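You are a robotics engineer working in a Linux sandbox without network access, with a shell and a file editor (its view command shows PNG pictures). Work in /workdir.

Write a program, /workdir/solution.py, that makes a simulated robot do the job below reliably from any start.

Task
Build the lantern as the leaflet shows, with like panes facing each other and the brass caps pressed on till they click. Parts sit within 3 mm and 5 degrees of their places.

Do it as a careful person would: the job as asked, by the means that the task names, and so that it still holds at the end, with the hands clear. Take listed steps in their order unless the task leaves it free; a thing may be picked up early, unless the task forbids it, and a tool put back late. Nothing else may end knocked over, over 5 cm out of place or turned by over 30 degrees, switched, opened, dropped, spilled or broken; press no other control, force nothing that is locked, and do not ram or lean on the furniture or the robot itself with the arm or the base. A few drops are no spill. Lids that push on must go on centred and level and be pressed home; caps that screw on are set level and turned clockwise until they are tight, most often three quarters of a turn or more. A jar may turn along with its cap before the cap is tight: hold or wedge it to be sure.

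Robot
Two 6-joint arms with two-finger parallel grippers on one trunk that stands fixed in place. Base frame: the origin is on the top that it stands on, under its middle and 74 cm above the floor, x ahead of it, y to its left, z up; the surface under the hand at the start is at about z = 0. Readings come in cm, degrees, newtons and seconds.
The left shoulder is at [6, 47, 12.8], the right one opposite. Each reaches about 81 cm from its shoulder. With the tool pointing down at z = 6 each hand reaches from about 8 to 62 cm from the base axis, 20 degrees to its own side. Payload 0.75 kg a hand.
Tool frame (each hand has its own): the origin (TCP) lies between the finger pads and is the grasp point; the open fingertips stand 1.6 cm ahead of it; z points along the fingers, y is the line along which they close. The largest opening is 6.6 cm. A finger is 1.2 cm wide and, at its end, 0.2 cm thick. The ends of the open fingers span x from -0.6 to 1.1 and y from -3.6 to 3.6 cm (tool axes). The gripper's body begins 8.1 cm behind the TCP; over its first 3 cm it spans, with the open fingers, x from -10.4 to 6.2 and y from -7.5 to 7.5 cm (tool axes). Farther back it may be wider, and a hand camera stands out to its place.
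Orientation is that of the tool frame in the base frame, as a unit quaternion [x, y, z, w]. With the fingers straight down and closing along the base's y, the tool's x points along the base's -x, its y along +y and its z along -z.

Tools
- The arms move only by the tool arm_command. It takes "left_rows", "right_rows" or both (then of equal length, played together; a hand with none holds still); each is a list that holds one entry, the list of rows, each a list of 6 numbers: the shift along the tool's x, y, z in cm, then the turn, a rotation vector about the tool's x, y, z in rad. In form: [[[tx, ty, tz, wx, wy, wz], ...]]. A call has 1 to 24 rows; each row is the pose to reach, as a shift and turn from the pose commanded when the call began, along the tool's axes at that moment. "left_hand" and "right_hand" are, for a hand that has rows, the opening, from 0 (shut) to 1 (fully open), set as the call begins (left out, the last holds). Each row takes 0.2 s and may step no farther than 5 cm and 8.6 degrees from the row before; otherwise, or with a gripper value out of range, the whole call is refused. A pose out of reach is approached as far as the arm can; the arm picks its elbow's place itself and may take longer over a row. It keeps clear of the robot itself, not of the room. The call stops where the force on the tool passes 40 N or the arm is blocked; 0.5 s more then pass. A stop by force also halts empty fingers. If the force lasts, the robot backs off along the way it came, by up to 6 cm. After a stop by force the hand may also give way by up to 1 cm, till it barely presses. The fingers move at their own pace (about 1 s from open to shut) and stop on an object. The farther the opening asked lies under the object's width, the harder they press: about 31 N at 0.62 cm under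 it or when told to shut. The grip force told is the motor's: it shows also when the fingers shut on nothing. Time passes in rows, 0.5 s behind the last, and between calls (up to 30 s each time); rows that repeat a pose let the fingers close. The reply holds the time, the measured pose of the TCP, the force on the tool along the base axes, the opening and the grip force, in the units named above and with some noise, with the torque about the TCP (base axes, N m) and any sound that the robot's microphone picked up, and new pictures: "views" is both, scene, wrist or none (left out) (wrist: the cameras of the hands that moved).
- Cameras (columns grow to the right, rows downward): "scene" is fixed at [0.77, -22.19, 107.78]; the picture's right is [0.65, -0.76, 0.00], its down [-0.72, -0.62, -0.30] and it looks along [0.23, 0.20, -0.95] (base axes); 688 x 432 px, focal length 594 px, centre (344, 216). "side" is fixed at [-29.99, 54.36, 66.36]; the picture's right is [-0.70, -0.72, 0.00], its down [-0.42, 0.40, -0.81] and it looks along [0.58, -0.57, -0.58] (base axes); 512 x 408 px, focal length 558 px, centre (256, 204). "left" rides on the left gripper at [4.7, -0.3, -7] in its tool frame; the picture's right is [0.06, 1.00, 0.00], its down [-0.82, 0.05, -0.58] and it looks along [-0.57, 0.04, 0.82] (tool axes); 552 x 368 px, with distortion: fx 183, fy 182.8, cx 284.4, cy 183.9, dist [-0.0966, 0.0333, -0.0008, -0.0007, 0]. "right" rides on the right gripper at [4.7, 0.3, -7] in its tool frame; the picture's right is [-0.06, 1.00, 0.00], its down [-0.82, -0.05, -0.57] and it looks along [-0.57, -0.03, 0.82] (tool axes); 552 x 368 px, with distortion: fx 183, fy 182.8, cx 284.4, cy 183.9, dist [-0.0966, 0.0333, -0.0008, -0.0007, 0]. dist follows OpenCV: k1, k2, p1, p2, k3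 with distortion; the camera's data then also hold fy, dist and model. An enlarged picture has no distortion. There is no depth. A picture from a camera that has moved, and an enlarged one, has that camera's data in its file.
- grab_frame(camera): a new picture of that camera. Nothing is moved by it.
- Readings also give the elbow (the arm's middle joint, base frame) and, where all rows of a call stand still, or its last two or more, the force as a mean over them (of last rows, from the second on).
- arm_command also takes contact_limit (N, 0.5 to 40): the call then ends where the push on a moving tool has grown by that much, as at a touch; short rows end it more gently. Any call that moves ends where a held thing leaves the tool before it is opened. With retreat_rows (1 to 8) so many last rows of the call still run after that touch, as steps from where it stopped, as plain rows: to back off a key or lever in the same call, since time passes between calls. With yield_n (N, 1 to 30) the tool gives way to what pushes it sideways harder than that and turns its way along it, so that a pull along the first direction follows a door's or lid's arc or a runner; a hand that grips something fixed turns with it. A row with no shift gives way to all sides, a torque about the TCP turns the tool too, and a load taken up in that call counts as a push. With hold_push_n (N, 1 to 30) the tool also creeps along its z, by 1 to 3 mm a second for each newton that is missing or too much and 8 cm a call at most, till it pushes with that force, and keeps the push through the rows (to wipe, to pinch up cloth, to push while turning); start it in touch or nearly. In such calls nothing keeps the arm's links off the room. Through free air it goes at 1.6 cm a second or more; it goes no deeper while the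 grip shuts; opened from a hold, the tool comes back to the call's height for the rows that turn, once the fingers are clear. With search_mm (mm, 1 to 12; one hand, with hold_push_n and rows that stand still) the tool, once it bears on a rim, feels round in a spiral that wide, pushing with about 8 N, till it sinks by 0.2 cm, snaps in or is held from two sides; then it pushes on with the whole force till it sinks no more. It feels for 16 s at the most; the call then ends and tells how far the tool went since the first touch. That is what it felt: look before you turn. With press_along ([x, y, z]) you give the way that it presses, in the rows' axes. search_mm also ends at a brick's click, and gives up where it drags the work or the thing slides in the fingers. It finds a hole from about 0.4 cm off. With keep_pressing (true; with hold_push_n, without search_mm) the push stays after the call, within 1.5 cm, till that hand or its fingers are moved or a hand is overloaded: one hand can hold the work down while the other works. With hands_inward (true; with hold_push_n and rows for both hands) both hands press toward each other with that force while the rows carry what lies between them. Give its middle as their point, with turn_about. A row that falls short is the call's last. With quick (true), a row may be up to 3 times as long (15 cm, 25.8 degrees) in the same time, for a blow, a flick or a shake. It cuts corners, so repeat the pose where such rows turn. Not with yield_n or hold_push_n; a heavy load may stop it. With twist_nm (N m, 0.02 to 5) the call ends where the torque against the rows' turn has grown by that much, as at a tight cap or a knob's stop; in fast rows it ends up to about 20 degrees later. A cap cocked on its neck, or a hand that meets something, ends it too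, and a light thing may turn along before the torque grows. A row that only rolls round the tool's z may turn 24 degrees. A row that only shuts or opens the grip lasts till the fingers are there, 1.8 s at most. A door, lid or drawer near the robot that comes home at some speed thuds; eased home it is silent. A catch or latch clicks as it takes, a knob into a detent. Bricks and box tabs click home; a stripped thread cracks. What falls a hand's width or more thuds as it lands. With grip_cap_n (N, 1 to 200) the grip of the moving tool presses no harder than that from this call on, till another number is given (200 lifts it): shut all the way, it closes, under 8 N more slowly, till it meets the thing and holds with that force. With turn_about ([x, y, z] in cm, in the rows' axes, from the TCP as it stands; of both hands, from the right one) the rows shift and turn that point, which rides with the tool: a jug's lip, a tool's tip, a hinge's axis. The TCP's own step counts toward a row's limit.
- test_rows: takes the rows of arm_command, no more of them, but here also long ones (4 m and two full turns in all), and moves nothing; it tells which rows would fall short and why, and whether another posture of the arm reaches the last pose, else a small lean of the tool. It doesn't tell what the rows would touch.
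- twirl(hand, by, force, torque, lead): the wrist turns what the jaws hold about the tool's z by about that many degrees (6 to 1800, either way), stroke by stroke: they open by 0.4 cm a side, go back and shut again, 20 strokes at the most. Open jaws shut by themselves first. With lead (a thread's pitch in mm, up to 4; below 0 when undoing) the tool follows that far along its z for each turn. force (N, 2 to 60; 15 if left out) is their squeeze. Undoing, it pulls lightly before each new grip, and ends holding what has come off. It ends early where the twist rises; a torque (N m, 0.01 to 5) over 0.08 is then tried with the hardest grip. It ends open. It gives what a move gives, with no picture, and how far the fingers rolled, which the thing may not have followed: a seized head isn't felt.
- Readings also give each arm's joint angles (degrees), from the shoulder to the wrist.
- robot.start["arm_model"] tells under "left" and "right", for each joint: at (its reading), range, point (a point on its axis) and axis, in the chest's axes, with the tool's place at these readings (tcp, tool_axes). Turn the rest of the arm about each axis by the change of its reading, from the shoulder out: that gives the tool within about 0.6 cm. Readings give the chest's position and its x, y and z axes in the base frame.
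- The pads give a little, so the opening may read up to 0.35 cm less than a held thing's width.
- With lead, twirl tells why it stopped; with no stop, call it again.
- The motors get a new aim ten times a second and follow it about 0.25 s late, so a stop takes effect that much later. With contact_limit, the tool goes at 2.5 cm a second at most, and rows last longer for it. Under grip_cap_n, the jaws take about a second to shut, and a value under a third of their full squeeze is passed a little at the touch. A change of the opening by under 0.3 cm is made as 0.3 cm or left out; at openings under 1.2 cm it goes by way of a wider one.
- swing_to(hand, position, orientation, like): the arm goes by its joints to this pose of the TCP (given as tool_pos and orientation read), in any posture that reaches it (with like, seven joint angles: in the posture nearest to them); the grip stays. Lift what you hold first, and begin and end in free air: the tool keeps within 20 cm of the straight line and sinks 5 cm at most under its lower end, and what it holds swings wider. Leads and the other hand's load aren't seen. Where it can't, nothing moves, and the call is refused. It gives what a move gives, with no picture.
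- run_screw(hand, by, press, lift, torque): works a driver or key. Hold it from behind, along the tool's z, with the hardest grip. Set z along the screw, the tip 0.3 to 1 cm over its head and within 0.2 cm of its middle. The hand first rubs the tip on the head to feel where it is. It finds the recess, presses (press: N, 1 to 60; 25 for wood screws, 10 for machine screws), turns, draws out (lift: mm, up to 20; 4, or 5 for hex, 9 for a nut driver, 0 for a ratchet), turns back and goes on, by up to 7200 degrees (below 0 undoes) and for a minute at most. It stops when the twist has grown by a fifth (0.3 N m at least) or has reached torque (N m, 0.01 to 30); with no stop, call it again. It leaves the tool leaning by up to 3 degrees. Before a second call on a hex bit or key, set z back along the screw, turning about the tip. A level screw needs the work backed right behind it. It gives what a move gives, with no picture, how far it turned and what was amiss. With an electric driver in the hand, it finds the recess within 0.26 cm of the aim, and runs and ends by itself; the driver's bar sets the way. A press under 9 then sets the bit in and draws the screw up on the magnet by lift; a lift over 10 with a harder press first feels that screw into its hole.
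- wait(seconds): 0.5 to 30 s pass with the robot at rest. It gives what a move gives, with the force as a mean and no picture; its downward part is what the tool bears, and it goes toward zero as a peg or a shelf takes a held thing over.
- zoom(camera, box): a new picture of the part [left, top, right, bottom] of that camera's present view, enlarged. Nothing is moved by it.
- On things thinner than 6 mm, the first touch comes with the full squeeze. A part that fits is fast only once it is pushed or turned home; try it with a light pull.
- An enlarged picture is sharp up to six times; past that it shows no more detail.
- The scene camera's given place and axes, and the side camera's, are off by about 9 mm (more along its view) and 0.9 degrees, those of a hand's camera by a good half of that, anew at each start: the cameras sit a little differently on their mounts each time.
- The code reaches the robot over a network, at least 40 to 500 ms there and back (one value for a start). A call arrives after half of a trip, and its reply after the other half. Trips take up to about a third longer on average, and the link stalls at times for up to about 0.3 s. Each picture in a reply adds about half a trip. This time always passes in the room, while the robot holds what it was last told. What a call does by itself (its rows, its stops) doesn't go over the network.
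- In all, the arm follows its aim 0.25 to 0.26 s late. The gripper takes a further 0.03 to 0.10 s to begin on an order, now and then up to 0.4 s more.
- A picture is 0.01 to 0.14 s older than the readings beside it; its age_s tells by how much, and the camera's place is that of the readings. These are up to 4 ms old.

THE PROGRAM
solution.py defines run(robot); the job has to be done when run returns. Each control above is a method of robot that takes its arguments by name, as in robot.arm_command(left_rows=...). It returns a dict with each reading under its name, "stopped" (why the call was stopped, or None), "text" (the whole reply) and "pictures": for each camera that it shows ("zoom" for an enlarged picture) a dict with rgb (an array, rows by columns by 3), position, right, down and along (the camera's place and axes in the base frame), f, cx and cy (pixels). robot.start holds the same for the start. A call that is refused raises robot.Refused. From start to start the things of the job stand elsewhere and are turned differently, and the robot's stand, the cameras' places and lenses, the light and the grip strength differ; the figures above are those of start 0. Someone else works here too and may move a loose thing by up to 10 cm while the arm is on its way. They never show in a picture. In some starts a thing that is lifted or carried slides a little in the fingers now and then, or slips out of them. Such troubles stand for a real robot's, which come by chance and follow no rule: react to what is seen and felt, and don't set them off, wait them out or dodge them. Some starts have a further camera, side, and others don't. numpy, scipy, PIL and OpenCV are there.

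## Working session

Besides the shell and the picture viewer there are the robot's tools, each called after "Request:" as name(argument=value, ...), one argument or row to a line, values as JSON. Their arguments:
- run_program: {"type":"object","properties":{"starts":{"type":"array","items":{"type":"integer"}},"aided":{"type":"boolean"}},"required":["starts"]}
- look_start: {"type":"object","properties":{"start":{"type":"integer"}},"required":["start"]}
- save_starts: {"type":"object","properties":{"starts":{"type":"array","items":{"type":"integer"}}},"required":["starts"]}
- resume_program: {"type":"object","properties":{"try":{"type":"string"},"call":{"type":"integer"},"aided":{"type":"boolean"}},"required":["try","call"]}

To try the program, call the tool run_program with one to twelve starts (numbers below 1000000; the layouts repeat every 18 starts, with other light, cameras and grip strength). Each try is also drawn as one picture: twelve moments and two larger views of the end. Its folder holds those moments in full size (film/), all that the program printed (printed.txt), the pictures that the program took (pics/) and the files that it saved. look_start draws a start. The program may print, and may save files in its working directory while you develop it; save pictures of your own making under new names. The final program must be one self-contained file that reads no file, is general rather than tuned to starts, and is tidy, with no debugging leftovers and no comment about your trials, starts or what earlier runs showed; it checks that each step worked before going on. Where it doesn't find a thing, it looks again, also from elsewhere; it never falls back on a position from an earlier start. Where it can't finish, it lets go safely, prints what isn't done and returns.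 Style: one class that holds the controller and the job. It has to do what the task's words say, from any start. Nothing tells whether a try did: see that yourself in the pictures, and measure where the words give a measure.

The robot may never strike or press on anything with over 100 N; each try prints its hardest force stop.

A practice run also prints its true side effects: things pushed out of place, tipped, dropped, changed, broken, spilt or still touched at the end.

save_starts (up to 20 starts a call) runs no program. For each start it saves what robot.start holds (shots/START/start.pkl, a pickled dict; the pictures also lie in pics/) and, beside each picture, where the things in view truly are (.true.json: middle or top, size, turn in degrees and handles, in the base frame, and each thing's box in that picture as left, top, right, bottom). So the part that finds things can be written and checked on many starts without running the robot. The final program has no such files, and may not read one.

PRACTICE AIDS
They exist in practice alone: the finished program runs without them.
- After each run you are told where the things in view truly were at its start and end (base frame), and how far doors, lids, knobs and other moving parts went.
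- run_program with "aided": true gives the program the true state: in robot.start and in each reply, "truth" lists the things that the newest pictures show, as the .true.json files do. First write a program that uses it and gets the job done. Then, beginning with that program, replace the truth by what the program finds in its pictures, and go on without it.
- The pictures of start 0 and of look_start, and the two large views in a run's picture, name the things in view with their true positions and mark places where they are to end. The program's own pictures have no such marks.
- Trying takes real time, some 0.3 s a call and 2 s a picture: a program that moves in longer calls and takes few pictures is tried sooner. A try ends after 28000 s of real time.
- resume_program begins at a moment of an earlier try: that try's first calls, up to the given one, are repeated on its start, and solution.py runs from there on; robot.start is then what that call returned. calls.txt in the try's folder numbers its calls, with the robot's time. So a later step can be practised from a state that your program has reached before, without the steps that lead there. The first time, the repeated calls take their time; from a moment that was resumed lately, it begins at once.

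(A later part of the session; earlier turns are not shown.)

Request:
run_program(
  starts=[264,265,266,267,268,269,270,271,272,273,274,275],
)

```text
start 264: the program ran to its end; ended at 1057 s after 585 calls; force stops 0; side effects: none; picture: runs/046_start264/film.png
truly, at the start (base frame, cm): battery candle middle [17.4, 4.7, 4.5], turned 93.0 degrees; grooved post middle [37.0, 33.0, 8.8], turned -90.0 degrees; grooved post middle [37.0, 26.5, 8.8], turned -90.0 degrees; grooved post middle [37.0, 20.0, 8.8], turned -90.0 degrees; grooved post middle [37.0, 13.5, 8.8], turned -90.0 degrees; orange resin pane middle [36.0, -19.5, 6.6], turned 0.0 degrees; teal resin pane middle [36.0, -25.7, 6.6], turned 0.0 degrees; orange resin pane middle [36.0, -31.9, 6.6], turned 0.0 degrees; teal resin pane middle [36.0, -38.1, 6.6], turned 0.0 degrees; lantern top frame middle [23.0, 25.0, 3.0], turned -90.0 degrees; lantern lid middle [9.4, -18.4, 2.1], turned -169.0 degrees; brass cap middle [27.0, -31.9, 2.4], turned -27.0 degrees; brass cap middle [28.1, -25.2, 2.4], turned 178.0 degrees; brass cap middle [11.4, -2.3, 1.0], turned -123.0 degrees; brass cap middle [25.4, -47.6, 0.9], turned 168.0 degrees; lantern base middle [28.5, -3.0, 2.9], turned -90.0 degrees
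truly, at the end (base frame, cm): battery candle middle [28.5, -2.9, 5.5], turned 141.0 degrees; grooved post middle [23.5, 2.0, 9.8], turned -90.0 degrees; grooved post middle [33.5, 2.0, 9.8], turned -180.0 degrees; grooved post middle [33.5, -8.0, 9.8], turned 90.0 degrees; grooved post middle [23.5, -8.0, 9.8], turned 1.0 degrees; orange resin pane middle [28.5, 2.1, 9.4], turned 0.0 degrees; teal resin pane middle [33.6, -3.0, 9.4], turned 90.0 degrees; orange resin pane middle [28.5, -7.9, 9.4], turned 0.0 degrees; teal resin pane middle [23.5, -2.9, 9.4], turned 90.0 degrees; lantern top frame middle [28.5, -2.9, 15.4], turned -90.0 degrees; lantern lid middle [28.4, -2.9, 17.4], turned -23.0 degrees; brass cap middle [33.5, 2.0, 17.1], turned 128.0 degrees; brass cap middle [23.5, -8.0, 17.1], turned -172.0 degrees; brass cap middle [23.5, 2.0, 17.1], turned -25.0 degrees; brass cap middle [33.5, -8.0, 17.1], turned -117.0 degrees; red t-shirt middle [56.7, 37.7, 3.1], its own corners (two of the hem, then the upper outer ends) [[64.5, 38.4, 0.1], [57.3, 37.4, 0.1], [51.6, 47.8, 0.1], [62.1, 30.2, 0.1]], the middle of its top edge [48.3, 40.1, 0.5], 20% lying open
The lantern is built.

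start 265: the program ran to its end; ended at 1225 s after 595 calls; force stops 0; side effects: none; picture: runs/046_start265/film.png
truly, at the start (base frame, cm): battery candle middle [15.1, -7.8, 3.0], turned -64.0 degrees; grooved post middle [42.0, 28.0, 8.8], turned -90.0 degrees; grooved post middle [42.0, 21.5, 8.8], turned -90.0 degrees; grooved post middle [42.0, 15.0, 8.8], turned -90.0 degrees; grooved post middle [42.0, 8.5, 8.8], turned -90.0 degrees; orange resin pane middle [41.0, -24.5, 6.6], turned 0.0 degrees; teal resin pane middle [41.0, -30.7, 6.6], turned 0.0 degrees; orange resin pane middle [41.0, -36.9, 6.6], turned 0.0 degrees; teal resin pane middle [41.0, -43.1, 6.6], turned 0.0 degrees; lantern top frame middle [28.0, 20.0, 3.0], turned -90.0 degrees; lantern lid middle [26.1, -43.4, 3.5], turned -106.0 degrees; brass cap middle [26.3, 4.7, 2.4], turned 80.0 degrees; brass cap middle [23.7, -6.6, 2.5], turned -40.0 degrees; brass cap middle [13.5, -32.0, 0.9], turned 86.0 degrees; brass cap middle [50.0, -44.5, 1.0], turned -168.0 degrees; lantern base middle [33.5, -8.0, 2.9], turned -90.0 degrees
truly, at the end (base frame, cm): battery candle middle [33.5, -7.9, 5.5], turned -44.0 degrees; grooved post middle [38.6, -12.9, 9.8], turned 91.0 degrees; grooved post middle [28.5, -13.0, 9.8], turned 2.0 degrees; grooved post middle [28.5, -3.0, 9.8], turned -89.0 degrees; grooved post middle [38.4, -2.9, 9.8], turned -180.0 degrees; orange resin pane middle [33.5, -2.9, 9.4], turned 0.0 degrees; teal resin pane middle [38.5, -7.9, 9.4], turned 91.0 degrees; orange resin pane middle [33.6, -13.0, 9.4], turned 0.0 degrees; teal resin pane middle [28.5, -8.0, 9.4], turned 90.0 degrees; lantern top frame middle [33.5, -7.8, 15.4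], turned 91.0 degrees; lantern lid middle [33.5, -7.8, 17.4], turned -21.0 degrees; brass cap middle [28.5, -13.0, 17.1], turned 37.0 degrees; brass cap middle [28.5, -3.0, 17.1], turned -81.0 degrees; brass cap middle [38.4, -2.9, 17.1], turned 12.0 degrees; brass cap middle [38.6, -12.9, 17.1], turned -116.0 degrees; red t-shirt middle [61.7, 32.7, 3.1], its own corners (two of the hem, then the upper outer ends) [[69.5, 33.4, 0.1], [62.3, 32.4, 0.1], [56.7, 42.8, 0.1], [67.1, 25.2, 0.1]], the middle of its top edge [53.3, 35.1, 0.5], 20% lying open
The lantern is built.

start 266: the program ran to its end; ended at 1060 s after 602 calls; force stops 0; side effects: none; picture: runs/046_start266/film.png
truly, at the start (base frame, cm): battery candle middle [19.7, -5.1, 3.0], turned -178.0 degrees; grooved post middle [47.0, 33.0, 8.8], turned -90.0 degrees; grooved post middle [47.0, 26.5, 8.8], turned -90.0 degrees; grooved post middle [47.0, 20.0, 8.8], turned -90.0 degrees; grooved post middle [47.0, 13.5, 8.8], turned -90.0 degrees; orange resin pane middle [46.0, -19.5, 6.6], turned 0.0 degrees; teal resin pane middle [46.0, -25.7, 6.6], turned 0.0 degrees; orange resin pane middle [46.0, -31.9, 6.6], turned 0.0 degrees; teal resin pane middle [46.0, -38.1, 6.6], turned 0.0 degrees; lantern top frame middle [33.0, 25.0, 3.0], turned -90.0 degrees; lantern lid middle [25.9, -37.1, 3.5], turned -127.0 degrees; brass cap middle [19.4, -13.0, 1.0], turned 88.0 degrees; brass cap middle [45.2, -45.4, 1.0], turned 60.0 degrees; brass cap middle [21.0, -26.2, 1.0], turned 5.0 degrees; brass cap middle [23.1, -12.0, 1.0], turned 177.0 degrees; lantern base middle [38.5, -3.0, 2.9], turned -90.0 degrees
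truly, at the end (base frame, cm): battery candle middle [38.6, -3.0, 5.5], turned -175.0 degrees; grooved post middle [43.5, -8.0, 9.8], turned 90.0 degrees; grooved post middle [33.5, -8.0, 9.8], turned 0.0 degrees; grooved post middle [33.5, 2.0, 9.8], turned -90.0 degrees; grooved post middle [43.5, 2.0, 9.8], turned -180.0 degrees; orange resin pane middle [38.5, 2.0, 9.4], turned 0.0 degrees; teal resin pane middle [43.6, -3.0, 9.4], turned 90.0 degrees; orange resin pane middle [38.6, -8.0, 9.4], turned 0.0 degrees; teal resin pane middle [33.5, -3.0, 9.4], turned 90.0 degrees; lantern top frame middle [38.6, -3.0, 15.4], turned 90.0 degrees; lantern lid middle [38.5, -3.0, 17.4], turned -97.0 degrees; brass cap middle [43.5, 2.0, 17.1], turned 116.0 degrees; brass cap middle [33.5, 2.0, 17.1], turned 150.0 degrees; brass cap middle [33.5, -8.0, 17.1], turned 158.0 degrees; brass cap middle [43.5, -8.0, 17.1], turned -108.0 degrees; red t-shirt middle [66.8, 37.7, 3.1], its own corners (two of the hem, then the upper outer ends) [[74.5, 38.4, 0.1], [67.3, 37.4, 0.1], [61.7, 47.8, 0.1], [72.2, 30.2, 0.1]], the middle of its top edge [58.3, 40.1, 0.5], 20% lying open
The cap is no longer where it was seen.
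The cap is not in its place yet.
The lantern is built.

start 267: the program ran to its end; ended at 989 s after 546 calls; force stops 0; side effects: none; picture: runs/046_start267/film.png
truly, at the start (base frame, cm): battery candle middle [29.7, 12.2, 4.4], turned 36.0 degrees; grooved post middle [37.0, 33.0, 8.8], turned -90.0 degrees; grooved post middle [37.0, 26.5, 8.8], turned -90.0 degrees; grooved post middle [37.0, 20.0, 8.8], turned -90.0 degrees; grooved post middle [37.0, 13.5, 8.8], turned -90.0 degrees; orange resin pane middle [36.0, -19.5, 6.6], turned 0.0 degrees; teal resin pane middle [36.0, -25.7, 6.6], turned 0.0 degrees; orange resin pane middle [36.0, -31.9, 6.6], turned 0.0 degrees; teal resin pane middle [36.0, -38.1, 6.6], turned 0.0 degrees; lantern top frame middle [23.0, 25.0, 3.0], turned -90.0 degrees; lantern lid middle [31.9, -46.3, 2.4], turned 117.0 degrees; brass cap middle [17.3, -37.7, 2.4], turned 56.0 degrees; brass cap middle [44.4, -32.7, 1.0], turned 131.0 degrees; brass cap middle [28.9, -27.4, 2.4], turned -22.0 degrees; brass cap middle [24.9, -26.3, 2.4], turned -22.0 degrees; lantern base middle [28.5, -3.0, 2.9], turned -90.0 degrees
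truly, at the end (base frame, cm): battery candle middle [28.5, -3.1, 5.5], turned -12.0 degrees; grooved post middle [23.5, 2.0, 9.8], turned -90.0 degrees; grooved post middle [33.5, -8.0, 9.8], turned 90.0 degrees; grooved post middle [33.5, 2.0, 9.8], turned 180.0 degrees; grooved post middle [23.5, -8.0, 9.8], turned 0.0 degrees; orange resin pane middle [28.6, 2.1, 9.4], turned 0.0 degrees; teal resin pane middle [33.5, -3.1, 9.4], turned 90.0 degrees; orange resin pane middle [28.5, -8.0, 9.4], turned 0.0 degrees; teal resin pane middle [23.5, -3.0, 9.4], turned 90.0 degrees; lantern top frame middle [28.5, -3.0, 15.4], turned 90.0 degrees; lantern lid middle [28.5, -3.0, 17.4], turned 21.0 degrees; brass cap middle [23.5, 2.0, 17.1], turned -35.0 degrees; brass cap middle [23.5, -8.0, 17.1], turned -36.0 degrees; brass cap middle [33.5, -8.0, 17.1], turned 86.0 degrees; brass cap middle [33.5, 2.0, 17.1], turned 41.0 degrees; red t-shirt middle [56.7, 37.7, 3.1], its own corners (two of the hem, then the upper outer ends) [[64.5, 38.4, 0.1], [57.3, 37.4, 0.1], [51.6, 47.8, 0.1], [62.1, 30.2, 0.1]], the middle of its top edge [48.3, 40.1, 0.5], 20% lying open
The lantern is built.

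start 268: the program ran to its end; ended at 975 s after 563 calls; force stops 0; side effects: none; picture: runs/046_start268/film.png
truly, at the start (base frame, cm): battery candle middle [30.2, -21.1, 4.4], turned -48.0 degrees; grooved post middle [47.0, 33.0, 8.8], turned -90.0 degrees; grooved post middle [47.0, 26.5, 8.8], turned -90.0 degrees; grooved post middle [47.0, 20.0, 8.8], turned -90.0 degrees; grooved post middle [47.0, 13.5, 8.8], turned -90.0 degrees; orange resin pane middle [46.0, -19.5, 6.6], turned 0.0 degrees; teal resin pane middle [46.0, -25.7, 6.6], turned 0.0 degrees; orange resin pane middle [46.0, -31.9, 6.6], turned 0.0 degrees; teal resin pane middle [46.0, -38.1, 6.6], turned 0.0 degrees; lantern top frame middle [33.0, 25.0, 3.0], turned -90.0 degrees; lantern lid middle [22.9, -37.8, 3.2], turned -103.0 degrees; brass cap middle [24.4, -20.9, 2.4], turned 78.0 degrees; brass cap middle [49.5, -48.5, 0.9], turned 1.0 degrees; brass cap middle [28.5, -3.6, 2.5], turned -45.0 degrees; brass cap middle [41.5, 10.1, 2.4], turned -42.0 degrees; lantern base middle [38.5, -3.0, 2.9], turned -90.0 degrees
truly, at the end (base frame, cm): battery candle middle [38.5, -2.9, 5.5], turned -45.0 degrees; grooved post middle [43.5, -8.0, 9.8], turned 90.0 degrees; grooved post middle [33.5, -8.0, 9.8], turned 0.0 degrees; grooved post middle [33.5, 2.0, 9.8], turned -90.0 degrees; grooved post middle [43.5, 2.0, 9.8], turned -180.0 degrees; orange resin pane middle [38.5, 2.0, 9.4], turned 0.0 degrees; teal resin pane middle [43.5, -2.9, 9.4], turned 90.0 degrees; orange resin pane middle [38.6, -8.0, 9.4], turned 0.0 degrees; teal resin pane middle [33.6, -3.0, 9.4], turned 90.0 degrees; lantern top frame middle [38.5, -3.0, 15.4], turned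 -90.0 degrees; lantern lid middle [38.6, -2.9, 17.4], turned 50.0 degrees; brass cap middle [33.5, -8.0, 17.1], turned -161.0 degrees; brass cap middle [43.5, -8.0, 17.1], turned 106.0 degrees; brass cap middle [43.5, 2.1, 17.1], turned 3.0 degrees; brass cap middle [33.5, 2.0, 17.1], turned -28.0 degrees; red t-shirt middle [66.7, 37.7, 3.1], its own corners (two of the hem, then the upper outer ends) [[74.5, 38.4, 0.1], [67.3, 37.4, 0.1], [61.6, 47.8, 0.1], [72.1, 30.2, 0.1]], the middle of its top edge [58.3, 40.1, 0.5], 20% lying open
The lantern is built.

start 269: the program ran to its end; ended at 1311 s after 700 calls; force stops 0; side effects: none; picture: runs/046_start269/film.png
truly, at the start (base frame, cm): battery candle middle [53.0, 17.0, 2.0], turned 93.0 degrees; grooved post middle [42.0, 28.0, 8.8], turned -90.0 degrees; grooved post middle [42.0, 21.5, 8.8], turned -90.0 degrees; grooved post middle [42.0, 15.0, 8.8], turned -90.0 degrees; grooved post middle [42.0, 8.5, 8.8], turned -90.0 degrees; orange resin pane middle [41.0, -24.5, 6.6], turned 0.0 degrees; teal resin pane middle [41.0, -30.7, 6.6], turned 0.0 degrees; orange resin pane middle [41.0, -36.9, 6.6], turned 0.0 degrees; teal resin pane middle [41.0, -43.1, 6.6], turned 0.0 degrees; lantern top frame middle [28.0, 20.0, 3.0], turned -90.0 degrees; lantern lid middle [23.5, -44.0, 3.5], turned 167.0 degrees; brass cap middle [47.4, -4.8, 2.4], turned 162.0 degrees; brass cap middle [28.9, 2.2, 2.5], turned 88.0 degrees; brass cap middle [18.0, -28.0, 0.9], turned -89.0 degrees; brass cap middle [44.7, -11.9, 2.4], turned 14.0 degrees; lantern base middle [33.5, -8.0, 2.9], turned -90.0 degrees
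truly, at the end (base frame, cm): battery candle middle [33.6, -8.1, 5.5], turned 173.0 degrees; grooved post middle [38.5, -13.0, 9.8], turned 91.0 degrees; grooved post middle [28.5, -3.0, 9.8], turned -90.0 degrees; grooved post middle [38.5, -3.0, 9.8], turned 179.0 degrees; grooved post middle [28.6, -13.0, 9.8], turned 0.0 degrees; orange resin pane middle [33.5, -3.0, 9.4], turned 0.0 degrees; teal resin pane middle [38.5, -8.0, 9.4], turned 90.0 degrees; orange resin pane middle [33.5, -13.0, 9.4], turned -1.0 degrees; teal resin pane middle [28.6, -7.9, 9.4], turned 90.0 degrees; lantern top frame middle [33.5, -8.0, 15.4], turned -180.0 degrees; lantern lid middle [33.5, -8.0, 17.4], turned 174.0 degrees; brass cap middle [38.5, -13.0, 17.1], turned 85.0 degrees; brass cap middle [38.5, -3.0, 17.1], turned 86.0 degrees; brass cap middle [28.6, -13.0, 17.1], turned -48.0 degrees; brass cap middle [28.5, -3.0, 17.1], turned -177.0 degrees; red t-shirt middle [61.8, 32.6, 3.1], its own corners (two of the hem, then the upper outer ends) [[69.5, 33.4, 0.1], [62.3, 32.4, 0.2], [56.6, 42.8, 0.1], [67.1, 25.2, 0.1]], the middle of its top edge [53.3, 35.1, 0.5], 20% lying open
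The lantern is built.

start 270: the program ran to its end; ended at 1112 s after 583 calls; force stops 0; side effects: none; picture: runs/046_start270/film.png
truly, at the start (base frame, cm): battery candle middle [31.7, 11.2, 4.4], turned 170.0 degrees; grooved post middle [37.0, 33.0, 8.8], turned -90.0 degrees; grooved post middle [37.0, 26.5, 8.8], turned -90.0 degrees; grooved post middle [37.0, 20.0, 8.8], turned -90.0 degrees; grooved post middle [37.0, 13.5, 8.8], turned -90.0 degrees; orange resin pane middle [36.0, -19.5, 6.6], turned 0.0 degrees; teal resin pane middle [36.0, -25.7, 6.6], turned 0.0 degrees; orange resin pane middle [36.0, -31.9, 6.6], turned 0.0 degrees; teal resin pane middle [36.0, -38.1, 6.6], turned 0.0 degrees; lantern top frame middle [23.0, 25.0, 3.0], turned -90.0 degrees; lantern lid middle [26.1, -19.9, 3.5], turned -175.0 degrees; brass cap middle [22.2, -40.4, 2.4], turned -150.0 degrees; brass cap middle [41.3, -44.7, 1.0], turned 62.0 degrees; brass cap middle [39.1, 6.7, 2.4], turned 16.0 degrees; brass cap middle [40.9, -2.8, 2.4], turned 50.0 degrees; lantern base middle [28.5, -3.0, 2.9], turned -90.0 degrees
truly, at the end (base frame, cm): battery candle middle [28.5, -3.1, 5.5], turned 8.0 degrees; grooved post middle [23.5, 2.0, 9.8], turned -90.0 degrees; grooved post middle [33.5, 2.0, 9.8], turned -179.0 degrees; grooved post middle [33.5, -8.0, 9.8], turned 90.0 degrees; grooved post middle [23.5, -8.0, 9.8], turned -1.0 degrees; orange resin pane middle [28.5, 2.0, 9.4], turned 0.0 degrees; teal resin pane middle [33.5, -3.0, 9.4], turned 89.0 degrees; orange resin pane middle [28.5, -8.0, 9.4], turned 0.0 degrees; teal resin pane middle [23.5, -3.0, 9.4], turned 90.0 degrees; lantern top frame middle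 [28.5, -3.0, 15.4], turned 89.0 degrees; lantern lid middle [28.4, -3.0, 17.4], turned -18.0 degrees; brass cap middle [23.5, 2.0, 17.1], turned 166.0 degrees; brass cap middle [33.5, -8.0, 17.1], turned 87.0 degrees; brass cap middle [33.5, 2.0, 17.1], turned 34.0 degrees; brass cap middle [23.5, -8.0, 17.1], turned -82.0 degrees; red t-shirt middle [56.8, 37.7, 3.1], its own corners (two of the hem, then the upper outer ends) [[64.5, 38.4, 0.1], [57.3, 37.4, 0.1], [51.7, 47.8, 0.1], [62.2, 30.2, 0.1]], the middle of its top edge [48.3, 40.1, 0.5], 20% lying open
The lantern is built.

start 271: the program ran to its end; ended at 1038 s after 552 calls; force stops 0; side effects: none; picture: runs/046_start271/film.png
truly, at the start (base frame, cm): battery candle middle [9.3, -13.3, 3.0], turned -14.0 degrees; grooved post middle [37.0, 33.0, 8.8], turned -90.0 degrees; grooved post middle [37.0, 26.5, 8.8], turned -90.0 degrees; grooved post middle [37.0, 20.0, 8.8], turned -90.0 degrees; grooved post middle [37.0, 13.5, 8.8], turned -90.0 degrees; orange resin pane middle [36.0, -19.5, 6.6], turned 0.0 degrees; teal resin pane middle [36.0, -25.7, 6.6], turned 0.0 degrees; orange resin pane middle [36.0, -31.9, 6.6], turned 0.0 degrees; teal resin pane middle [36.0, -38.1, 6.6], turned 0.0 degrees; lantern top frame middle [23.0, 25.0, 3.0], turned -90.0 degrees; lantern lid middle [23.7, -19.0, 3.5], turned 32.0 degrees; brass cap middle [37.4, -45.2, 1.0], turned -5.0 degrees; brass cap middle [14.3, -4.9, 2.4], turned -22.0 degrees; brass cap middle [28.4, 7.9, 2.4], turned 81.0 degrees; brass cap middle [15.6, -27.4, 2.4], turned 86.0 degrees; lantern base middle [28.5, -3.0, 2.9], turned -90.0 degrees
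truly, at the end (base frame, cm): battery candle middle [28.5, -2.9, 5.5], turned -1.0 degrees; grooved post middle [23.5, 2.0, 9.8], turned -90.0 degrees; grooved post middle [33.5, 2.0, 9.8], turned 180.0 degrees; grooved post middle [33.5, -8.0, 9.8], turned 90.0 degrees; grooved post middle [23.5, -8.0, 9.8], turned 0.0 degrees; orange resin pane middle [28.5, 2.0, 9.4], turned 0.0 degrees; teal resin pane middle [33.5, -3.0, 9.4], turned 90.0 degrees; orange resin pane middle [28.4, -8.0, 9.4], turned 0.0 degrees; teal resin pane middle [23.5, -2.9, 9.4], turned 90.0 degrees; lantern top frame middle [28.5, -2.9, 15.4], turned 90.0 degrees; lantern lid middle [28.5, -2.8, 17.4], turned 123.0 degrees; brass cap middle [23.5, -8.0, 17.1], turned 100.0 degrees; brass cap middle [23.5, 2.0, 17.1], turned 98.0 degrees; brass cap middle [33.5, 2.0, 17.1], turned 97.0 degrees; brass cap middle [33.5, -8.0, 17.1], turned -16.0 degrees; red t-shirt middle [56.7, 37.7, 3.1], its own corners (two of the hem, then the upper outer ends) [[64.5, 38.4, 0.1], [57.3, 37.4, 0.1], [51.6, 47.8, 0.1], [62.1, 30.2, 0.1]], the middle of its top edge [48.3, 40.1, 0.5], 20% lying open
The lantern is built.

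start 272: the program ran to its end; ended at 1074 s after 569 calls; force stops 0; side effects: none; picture: runs/046_start272/film.png
truly, at the start (base frame, cm): battery candle middle [25.6, -19.0, 4.5], turned 174.0 degrees; grooved post middle [42.0, 28.0, 8.8], turned -90.0 degrees; grooved post middle [42.0, 21.5, 8.8], turned -90.0 degrees; grooved post middle [42.0, 15.0, 8.8], turned -90.0 degrees; grooved post middle [42.0, 8.5, 8.8], turned -90.0 degrees; orange resin pane middle [41.0, -24.5, 6.6], turned 0.0 degrees; teal resin pane middle [41.0, -30.7, 6.6], turned 0.0 degrees; orange resin pane middle [41.0, -36.9, 6.6], turned 0.0 degrees; teal resin pane middle [41.0, -43.1, 6.6], turned 0.0 degrees; lantern top frame middle [28.0, 20.0, 3.0], turned -90.0 degrees; lantern lid middle [20.3, -38.4, 3.5], turned 41.0 degrees; brass cap middle [14.7, -1.4, 1.0], turned 13.0 degrees; brass cap middle [30.1, -34.3, 2.4], turned 71.0 degrees; brass cap middle [50.9, -35.5, 1.0], turned -23.0 degrees; brass cap middle [43.7, -18.6, 2.4], turned 43.0 degrees; lantern base middle [33.5, -8.0, 2.9], turned -90.0 degrees
truly, at the end (base frame, cm): battery candle middle [33.5, -7.9, 5.5], turned 174.0 degrees; grooved post middle [38.6, -12.9, 9.8], turned 90.0 degrees; grooved post middle [28.5, -2.9, 9.8], turned -90.0 degrees; grooved post middle [38.5, -2.9, 9.8], turned -180.0 degrees; grooved post middle [28.6, -13.0, 9.8], turned 0.0 degrees; orange resin pane middle [33.5, -2.9, 9.4], turned 0.0 degrees; teal resin pane middle [38.6, -7.9, 9.4], turned 90.0 degrees; orange resin pane middle [33.6, -12.9, 9.4], turned 0.0 degrees; teal resin pane middle [28.6, -7.9, 9.4], turned 90.0 degrees; lantern top frame middle [33.5, -8.0, 15.4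], turned 90.0 degrees; lantern lid middle [33.5, -8.0, 17.4], turned 156.0 degrees; brass cap middle [28.5, -2.9, 17.1], turned 105.0 degrees; brass cap middle [28.6, -13.0, 17.1], turned 11.0 degrees; brass cap middle [38.6, -12.9, 17.1], turned 6.0 degrees; brass cap middle [38.5, -2.9, 17.1], turned 57.0 degrees; red t-shirt middle [61.7, 32.7, 3.1], its own corners (two of the hem, then the upper outer ends) [[69.5, 33.4, 0.1], [62.3, 32.4, 0.1], [56.7, 42.8, 0.1], [67.1, 25.2, 0.1]], the middle of its top edge [53.3, 35.1, 0.5], 20% lying open
The cap is no longer where it was seen.
The cap is not in its place yet.
The lantern is built.

start 273: the program ran to its end; ended at 976 s after 578 calls; force stops 0; side effects: none; picture: runs/046_start273/film.png
truly, at the start (base frame, cm): battery candle middle [15.1, -25.4, 3.0], turned 6.0 degrees; grooved post middle [42.0, 28.0, 8.8], turned -90.0 degrees; grooved post middle [42.0, 21.5, 8.8], turned -90.0 degrees; grooved post middle [42.0, 15.0, 8.8], turned -90.0 degrees; grooved post middle [42.0, 8.5, 8.8], turned -90.0 degrees; orange resin pane middle [41.0, -24.5, 6.6], turned 0.0 degrees; teal resin pane middle [41.0, -30.7, 6.6], turned 0.0 degrees; orange resin pane middle [41.0, -36.9, 6.6], turned 0.0 degrees; teal resin pane middle [41.0, -43.1, 6.6], turned 0.0 degrees; lantern top frame middle [28.0, 20.0, 3.0], turned -90.0 degrees; lantern lid middle [23.5, -35.4, 3.5], turned -80.0 degrees; brass cap middle [47.3, -17.1, 2.4], turned 148.0 degrees; brass cap middle [42.9, -53.4, 0.9], turned -2.0 degrees; brass cap middle [21.8, -8.3, 2.4], turned 104.0 degrees; brass cap middle [50.2, -33.7, 1.0], turned -104.0 degrees; lantern base middle [33.5, -8.0, 2.9], turned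 -90.0 degrees
truly, at the end (base frame, cm): battery candle middle [33.5, -8.0, 5.5], turned 36.0 degrees; grooved post middle [38.5, -13.0, 9.8], turned 90.0 degrees; grooved post middle [28.5, -3.0, 9.8], turned -90.0 degrees; grooved post middle [38.5, -2.9, 9.8], turned -180.0 degrees; grooved post middle [28.5, -13.0, 9.8], turned -1.0 degrees; orange resin pane middle [33.5, -3.0, 9.4], turned 0.0 degrees; teal resin pane middle [38.5, -7.9, 9.4], turned 90.0 degrees; orange resin pane middle [33.5, -13.0, 9.4], turned 0.0 degrees; teal resin pane middle [28.6, -7.9, 9.4], turned 90.0 degrees; lantern top frame middle [33.6, -8.0, 15.4], turned 180.0 degrees; lantern lid middle [33.6, -8.0, 17.4], turned 65.0 degrees; brass cap middle [28.5, -3.0, 17.1], turned -48.0 degrees; brass cap middle [38.5, -13.0, 17.1], turned -36.0 degrees; brass cap middle [38.5, -2.9, 17.1], turned 133.0 degrees; brass cap middle [28.5, -13.0, 17.1], turned 125.0 degrees; red t-shirt middle [61.7, 32.7, 3.1], its own corners (two of the hem, then the upper outer ends) [[69.5, 33.4, 0.1], [62.3, 32.4, 0.1], [56.7, 42.8, 0.1], [67.1, 25.2, 0.1]], the middle of its top edge [53.3, 35.1, 0.5], 20% lying open
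The cap is no longer where it was seen.
The cap is not in its place yet.
The lantern is built.

start 274: the program ran to its end; ended at 1095 s after 579 calls; force stops 0; side effects: none; picture: runs/046_start274/film.png
truly, at the start (base frame, cm): battery candle middle [28.6, 13.2, 4.4], turned 110.0 degrees; grooved post middle [37.0, 33.0, 8.8], turned -90.0 degrees; grooved post middle [37.0, 26.5, 8.8], turned -90.0 degrees; grooved post middle [37.0, 20.0, 8.8], turned -90.0 degrees; grooved post middle [37.0, 13.5, 8.8], turned -90.0 degrees; orange resin pane middle [36.0, -19.5, 6.6], turned 0.0 degrees; teal resin pane middle [36.0, -25.7, 6.6], turned 0.0 degrees; orange resin pane middle [36.0, -31.9, 6.6], turned 0.0 degrees; teal resin pane middle [36.0, -38.1, 6.6], turned 0.0 degrees; lantern top frame middle [23.0, 25.0, 3.0], turned -90.0 degrees; lantern lid middle [19.4, -29.5, 3.5], turned -6.0 degrees; brass cap middle [39.8, -3.5, 2.4], turned -162.0 degrees; brass cap middle [12.6, -27.1, 1.0], turned -61.0 degrees; brass cap middle [26.7, -40.1, 2.4], turned 89.0 degrees; brass cap middle [44.5, -41.8, 1.0], turned 26.0 degrees; lantern base middle [28.5, -3.0, 2.9], turned -90.0 degrees
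truly, at the end (base frame, cm): battery candle middle [28.5, -3.0, 5.5], turned -84.0 degrees; grooved post middle [23.5, 2.0, 9.8], turned -90.0 degrees; grooved post middle [33.5, 2.0, 9.8], turned 180.0 degrees; grooved post middle [33.5, -8.0, 9.8], turned 90.0 degrees; grooved post middle [23.5, -8.0, 9.8], turned 1.0 degrees; orange resin pane middle [28.5, 2.0, 9.4], turned 0.0 degrees; teal resin pane middle [33.5, -2.9, 9.4], turned 90.0 degrees; orange resin pane middle [28.4, -7.9, 9.4], turned 0.0 degrees; teal resin pane middle [23.5, -2.9, 9.4], turned 90.0 degrees; lantern top frame middle [28.5, -3.0, 15.4], turned -91.0 degrees; lantern lid middle [28.4, -3.0, 17.4], turned -10.0 degrees; brass cap middle [33.5, 2.0, 17.1], turned -72.0 degrees; brass cap middle [23.5, 2.0, 17.1], turned -107.0 degrees; brass cap middle [33.5, -8.0, 17.1], turned 164.0 degrees; brass cap middle [23.5, -8.0, 17.1], turned 56.0 degrees; red t-shirt middle [56.7, 37.7, 3.1], its own corners (two of the hem, then the upper outer ends) [[64.5, 38.4, 0.1], [57.3, 37.4, 0.1], [51.6, 47.8, 0.1], [62.1, 30.2, 0.1]], the middle of its top edge [48.3, 40.1, 0.5], 20% lying open
The cap is no longer where it was seen.
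The lantern is built.

start 275: the program ran to its end; ended at 1158 s after 632 calls; force stops 0; side effects: none; picture: runs/046_start275/film.png
truly, at the start (base frame, cm): battery candle middle [8.0, -6.5, 2.0], turned -95.0 degrees; grooved post middle [37.0, 33.0, 8.8], turned -90.0 degrees; grooved post middle [37.0, 26.5, 8.8], turned -90.0 degrees; grooved post middle [37.0, 20.0, 8.8], turned -90.0 degrees; grooved post middle [37.0, 13.5, 8.8], turned -90.0 degrees; orange resin pane middle [36.0, -19.5, 6.6], turned 0.0 degrees; teal resin pane middle [36.0, -25.7, 6.6], turned 0.0 degrees; orange resin pane middle [36.0, -31.9, 6.6], turned 0.0 degrees; teal resin pane middle [36.0, -38.1, 6.6], turned 0.0 degrees; lantern top frame middle [23.0, 25.0, 3.0], turned -90.0 degrees; lantern lid middle [12.0, -26.9, 2.9], turned -174.0 degrees; brass cap middle [29.5, 11.5, 2.4], turned -91.0 degrees; brass cap middle [23.2, -26.8, 2.4], turned 150.0 degrees; brass cap middle [39.0, 4.0, 2.4], turned -52.0 degrees; brass cap middle [18.2, -5.8, 2.5], turned -21.0 degrees; lantern base middle [28.5, -3.0, 2.9], turned -90.0 degrees
truly, at the end (base frame, cm): battery candle middle [28.5, -3.1, 5.5], turned -121.0 degrees; grooved post middle [23.5, 2.0, 9.8], turned -90.0 degrees; grooved post middle [33.5, -8.0, 9.8], turned 90.0 degrees; grooved post middle [33.5, 2.0, 9.8], turned -180.0 degrees; grooved post middle [23.5, -8.0, 9.8], turned 0.0 degrees; orange resin pane middle [28.5, 2.0, 9.4], turned 0.0 degrees; teal resin pane middle [33.5, -3.0, 9.4], turned 90.0 degrees; orange resin pane middle [28.5, -8.0, 9.4], turned 0.0 degrees; teal resin pane middle [23.5, -2.9, 9.4], turned 90.0 degrees; lantern top frame middle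 [28.5, -3.1, 15.4], turned 90.0 degrees; lantern lid middle [28.6, -3.0, 17.4], turned -142.0 degrees; brass cap middle [33.5, 2.0, 17.1], turned -102.0 degrees; brass cap middle [33.5, -8.0, 17.1], turned -75.0 degrees; brass cap middle [23.5, 2.0, 17.1], turned 99.0 degrees; brass cap middle [23.5, -8.0, 17.1], turned 104.0 degrees; red t-shirt middle [56.8, 37.7, 3.1], its own corners (two of the hem, then the upper outer ends) [[64.5, 38.4, 0.1], [57.3, 37.4, 0.1], [51.7, 47.8, 0.1], [62.2, 30.2, 0.1]], the middle of its top edge [48.3, 40.1, 0.5], 20% lying open
The lantern is built.
```

View /workdir/runs/046_start265/film.png

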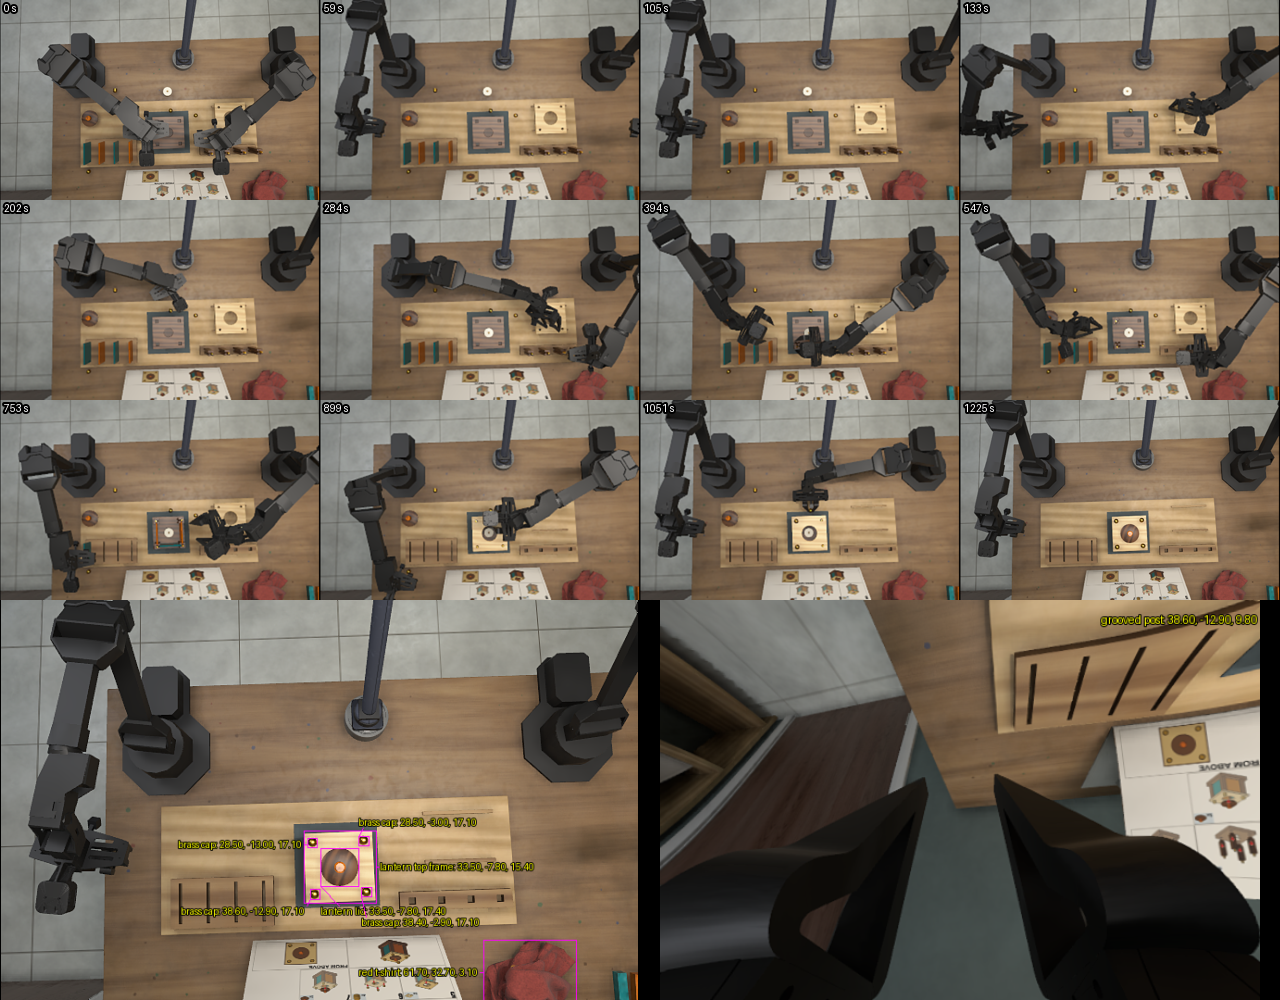

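```bash
cd /workdir; cat src/b_kit.py; ls runs/046_start265 runs/046_start265/film; cat runs/046_start265/printed.txt
```

```text
# ---------------------------------------------------------------- the kit

CORNERS = ((-1, -1), (1, -1), (1, 1), (-1, 1))
BOARD_TOP, MAT_TOP = 1.4, 1.6
BASE_HEIGHT, SOCKET_DEPTH, RECESS_DEPTH, POST_PITCH = 2.6, 1.6, 1.6, 5.0
POST_HEIGHT, PIN_HEIGHT, PANE_HEIGHT, FRAME_HEIGHT, PLUG_HEIGHT = 10.5, 2.3, 10.4, 1.4, 0.8
POST_RACK = [at(8.5, y, 3.2) for y in (16.5, 23.0, 29.5, 36.0)]
PANE_RACK = [at(7.5, y, 1.4) for y in (-16.5, -22.7, -28.9, -35.1)]
FRAME_REST = at(-5.5, 28.0, 2.3)
RACK_DEPTH = 1.6


def post_shape():
    """The origin lies in the post's shoulder; the grooves are in its +x and -y faces."""
    tenon = hull(np.vstack([square(0.71, 0), square(0.71, -1.42), square(0.53, -SOCKET_DEPTH)]))
    pin = turned((0.45, POST_HEIGHT), (0.45, POST_HEIGHT + 1.7), (0.18, POST_HEIGHT + PIN_HEIGHT), sides=16)
    grooves = []
    for R in (np.eye(3), spin(2, -90)):
        grooves += [lines([R @ (1.1, y, z) for z in (0, POST_HEIGHT)], R[:, 0], False) for y in (-0.35, 0.35)]
        notch = ((1.1, -0.35), (0.55, -0.35), (0.55, 0.35), (1.1, 0.35))
        grooves.append(lines([R @ (x, y, POST_HEIGHT) for x, y in notch], closed=False))
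    return shape([box((-1.1, 1.1), (-1.1, 1.1), (0, POST_HEIGHT)), tenon, pin], grooves)


def flip(degrees):
    """A pane's turn in its own plane, about its middle."""
    return pose(spin(1, degrees), (0, 0, PANE_HEIGHT / 2)) @ at(0, 0, -PANE_HEIGHT / 2)


def corner_places(pitch=POST_PITCH):
    return [(i * pitch, j * pitch) for i, j in CORNERS]


SHAPES = {
    "board": shape([box((-14.5, 14.5), (-40, 40), (0, BOARD_TOP)),
                    box((-9.5, 9.5), (-9.5, 9.5), (BOARD_TOP, MAT_TOP)),
                    box((6.5, 10.5), (13.75, 38.75), (BOARD_TOP, 3.2)),
                    box((2.0, 13.0), (-37.5, -14.1), (BOARD_TOP, 3.0)),
                    box((-11.5, -10.5), (20, 36), (BOARD_TOP, 2.3)), box((-0.5, 0.5), (20, 36), (BOARD_TOP, 2.3))],
                   [lines(square(0.765, 3.2, T[:2, 3])) for T in POST_RACK], grain=1.5),
    "base": shape([box((-7, 7), (-7, 7), (0, BASE_HEIGHT))],
                  [lines(square(0.765, BASE_HEIGHT, c)) for c in corner_places()]
                  + [lines(ring(2.09, BASE_HEIGHT))]),
    "post": post_shape(),
    "pane": shape([box((-4.35, 4.35), (-0.3, 0.3), (0, PANE_HEIGHT))]),
    "frame": shape([box((-6.8, 6.8), (-6.8, 6.8), (0, FRAME_HEIGHT))],
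                   [lines(ring(0.55, FRAME_HEIGHT, c, 12)) for c in corner_places()]
                   + [lines(ring(3.05, FRAME_HEIGHT))]),
    "candle": shape([turned((2.0, 0), (2.0, 4.0)), turned((0.25, 4.0), (0.45, 4.7), (0.1, 5.9), sides=12)]),
    "cap": shape([turned((0.9, 0), (0.9, 1.25), (0.78, 1.6), (0.5, 1.87), (0.15, 2.0))], grain=0.4),
    "lid": shape([turned((2.7, 0), (2.9, 0.3), (2.9, PLUG_HEIGHT)), turned((3.7, PLUG_HEIGHT), (3.7, 1.4), (1.0, 2.0)),
                  turned((1.0, 2.0), (1.0, 4.0), (0.8, 4.2))]),
    "lantern": shape([box((-7, 7), (-7, 7), (0, BASE_HEIGHT + POST_HEIGHT + FRAME_HEIGHT))]),
    "leaflet": shape([hull([(x, y, z) for x, z in ((0, 0), (14.5, 27), (25, 0)) for y in (-20.7, 20.7)])], grain=1.5),
}
TABLE = shape([box((-90, 90), (-110, 110), (-5, 0))], grain=50)

# How each kind of part is held: the pads' points on it with the azimuths that the tool may lean
# towards (None: any), how far ahead of the TCP they touch, its width there, the opening on the way
# to it and from it, how far the fingers draw back, how far it sinks into its place, and its mass.
SQUARE = (0, 90, 180, 270)
HANDLING = {
    "candle": Record(pads=[((0, 0, 3.25), None)], ahead=0.5, width=4.0, wide=6.4, loose=5.2, back=5.0,
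                     sink=RECESS_DEPTH, mass=0.04),
    "post": Record(pads=[((0, 0, z), SQUARE) for z in (5.7, 7.7, 8.9)], ahead=0.4, width=2.2, wide=4.2, loose=3.6,
                   back=7.5, sink=SOCKET_DEPTH, mass=0.035),
    "pane": Record(pads=[((x, 0, z), (0, 180)) for x in (0, -1.2, 1.2, -2.2, 2.2) for z in (7.3, 8.3, 9.3)]
                   + [((3.25 * side, 0, z), (90 + 90 * side,)) for side in (-1, 1) for z in (9.3, 8, 6.7, 5.4)],
                   ahead=0.8, width=0.6, wide=2.8, loose=1.8, back=6.0, sink=POST_HEIGHT, mass=0.06),
    "face": Record(pads=[((0, 0, 0.8), None)], ahead=1.6, wide=4.5, loose=4.5, back=3.0, sink=0),
    "frame": Record(pads=[(spin(2, a) @ (4.925, 0, 0.7), (a - 90, a + 90)) for a in SQUARE], ahead=0.4, width=3.75,
                    wide=5.8, loose=4.8, back=4.5, sink=PIN_HEIGHT, mass=0.11),
    "cap": Record(pads=[((0, 0, 1.0), None)], ahead=1.0, width=1.8, wide=3.8, loose=3.0, back=3.5,
                  sink=PIN_HEIGHT - FRAME_HEIGHT, mass=0.03),
    "dome": Record(pads=[((0, 0, 2.5), None)], ahead=1.6, wide=0.45, loose=0.45, back=2.5, sink=0),
    "lid": Record(pads=[((0, 0, 3.2), None)], ahead=0.8, width=2.0, wide=4.4, loose=3.4, back=4.0,
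                  sink=PLUG_HEIGHT, mass=0.04),
}
FIRM_HOLD = 7.5  # Where a tall part is best held: it has length to slide, and the hand stays above the rest.
FALLEN_AHEADS = {"post": [1.0], "candle": [0.5, 1.3], "cap": [1.2]}  # Nearer the fingertips, for room above the table.
ROUND = ("candle", "cap", "lid")
FLOORS = ("table", "board", "base", "frame")

# What gives each kind of part away: its tint, the tilts at which it comes to rest, and points that have the tint.
LOOKS = {
    "candle": Record(tint="white", tilts=(0, 90),
                     points=np.vstack([ring(r, z, sides=8) for r in (0.8, 1.4) for z in (2.2, 3.6)])),
    "post": Record(tint="brass", tilts=(90,),
                   points=np.vstack([ring(0.2, POST_HEIGHT + z, sides=4) for z in (0.5, 1.0, 1.5)])),
    "pane": Record(tint=None, tilts=(90,),
                   points=np.array(list(itertools.product((-3, -1, 1, 3), (0,), (1.7, 4, 6.4, 8.7))))),
    "frame": Record(tint=None, tilts=(0,), points=square(5, 0.7)),
    "cap": Record(tint="brass", tilts=(0, 90), points=np.vstack([ring(0.6, z, sides=8) for z in (0.3, 0.9, 1.4)])),
    "lid": Record(tint="orange", tilts=(0, 22), points=np.vstack([ring(0.6, z, sides=8) for z in (2.8, 3.7)])),
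}


def new_part(kind, T=None):
    return Record(kind=kind, shape=SHAPES[kind], T=T, placed=False, lost=T is None, misses=[], haunts=[],
                  tint=LOOKS[kind].tint if kind in LOOKS else None)


def shade_chart():
    """Points on the flat tops of the kit and on the table round it, and how bright they are."""
    x, y = [a.ravel() for a in np.meshgrid(np.arange(-19.2, 16.5, 1.9), np.arange(-44.65, 45, 1.9))]
    z, shade = np.zeros(len(x)), np.full(len(x), 0.6)
    tops = (((-14.5, 14.5, -40, 40), BOARD_TOP, 1.0), ((-9.5, 9.5, -9.5, 9.5), MAT_TOP, 0.15),
            ((-7, 7, -7, 7), 4.2, 0.35), ((6.5, 10.5, 13.75, 38.75), 3.2, 0.2),
            ((2, 13, -37.5, -14.1), 3.0, 0.2), ((-12.3, 1.3, 21.2, 34.8), 3.7, 1.0))
    for (x0, x1, y0, y1), top, value in tops:
        within = (x > x0) & (x < x1) & (y > y0) & (y < y1)
        z[within], shade[within] = top, value
    return np.c_[x, y, z], shade.astype(np.float32)


runs/046_start265:
calls.txt
film
film.png
pics
printed.txt
solution.py

runs/046_start265/film:
00_0s.png
01_59s.png
02_105s.png
03_133s.png
04_202s.png
05_284s.png
06_394s.png
07_547s.png
08_753s.png
09_899s.png
10_1051s.png
11_1225s.png
The lantern is built.
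```

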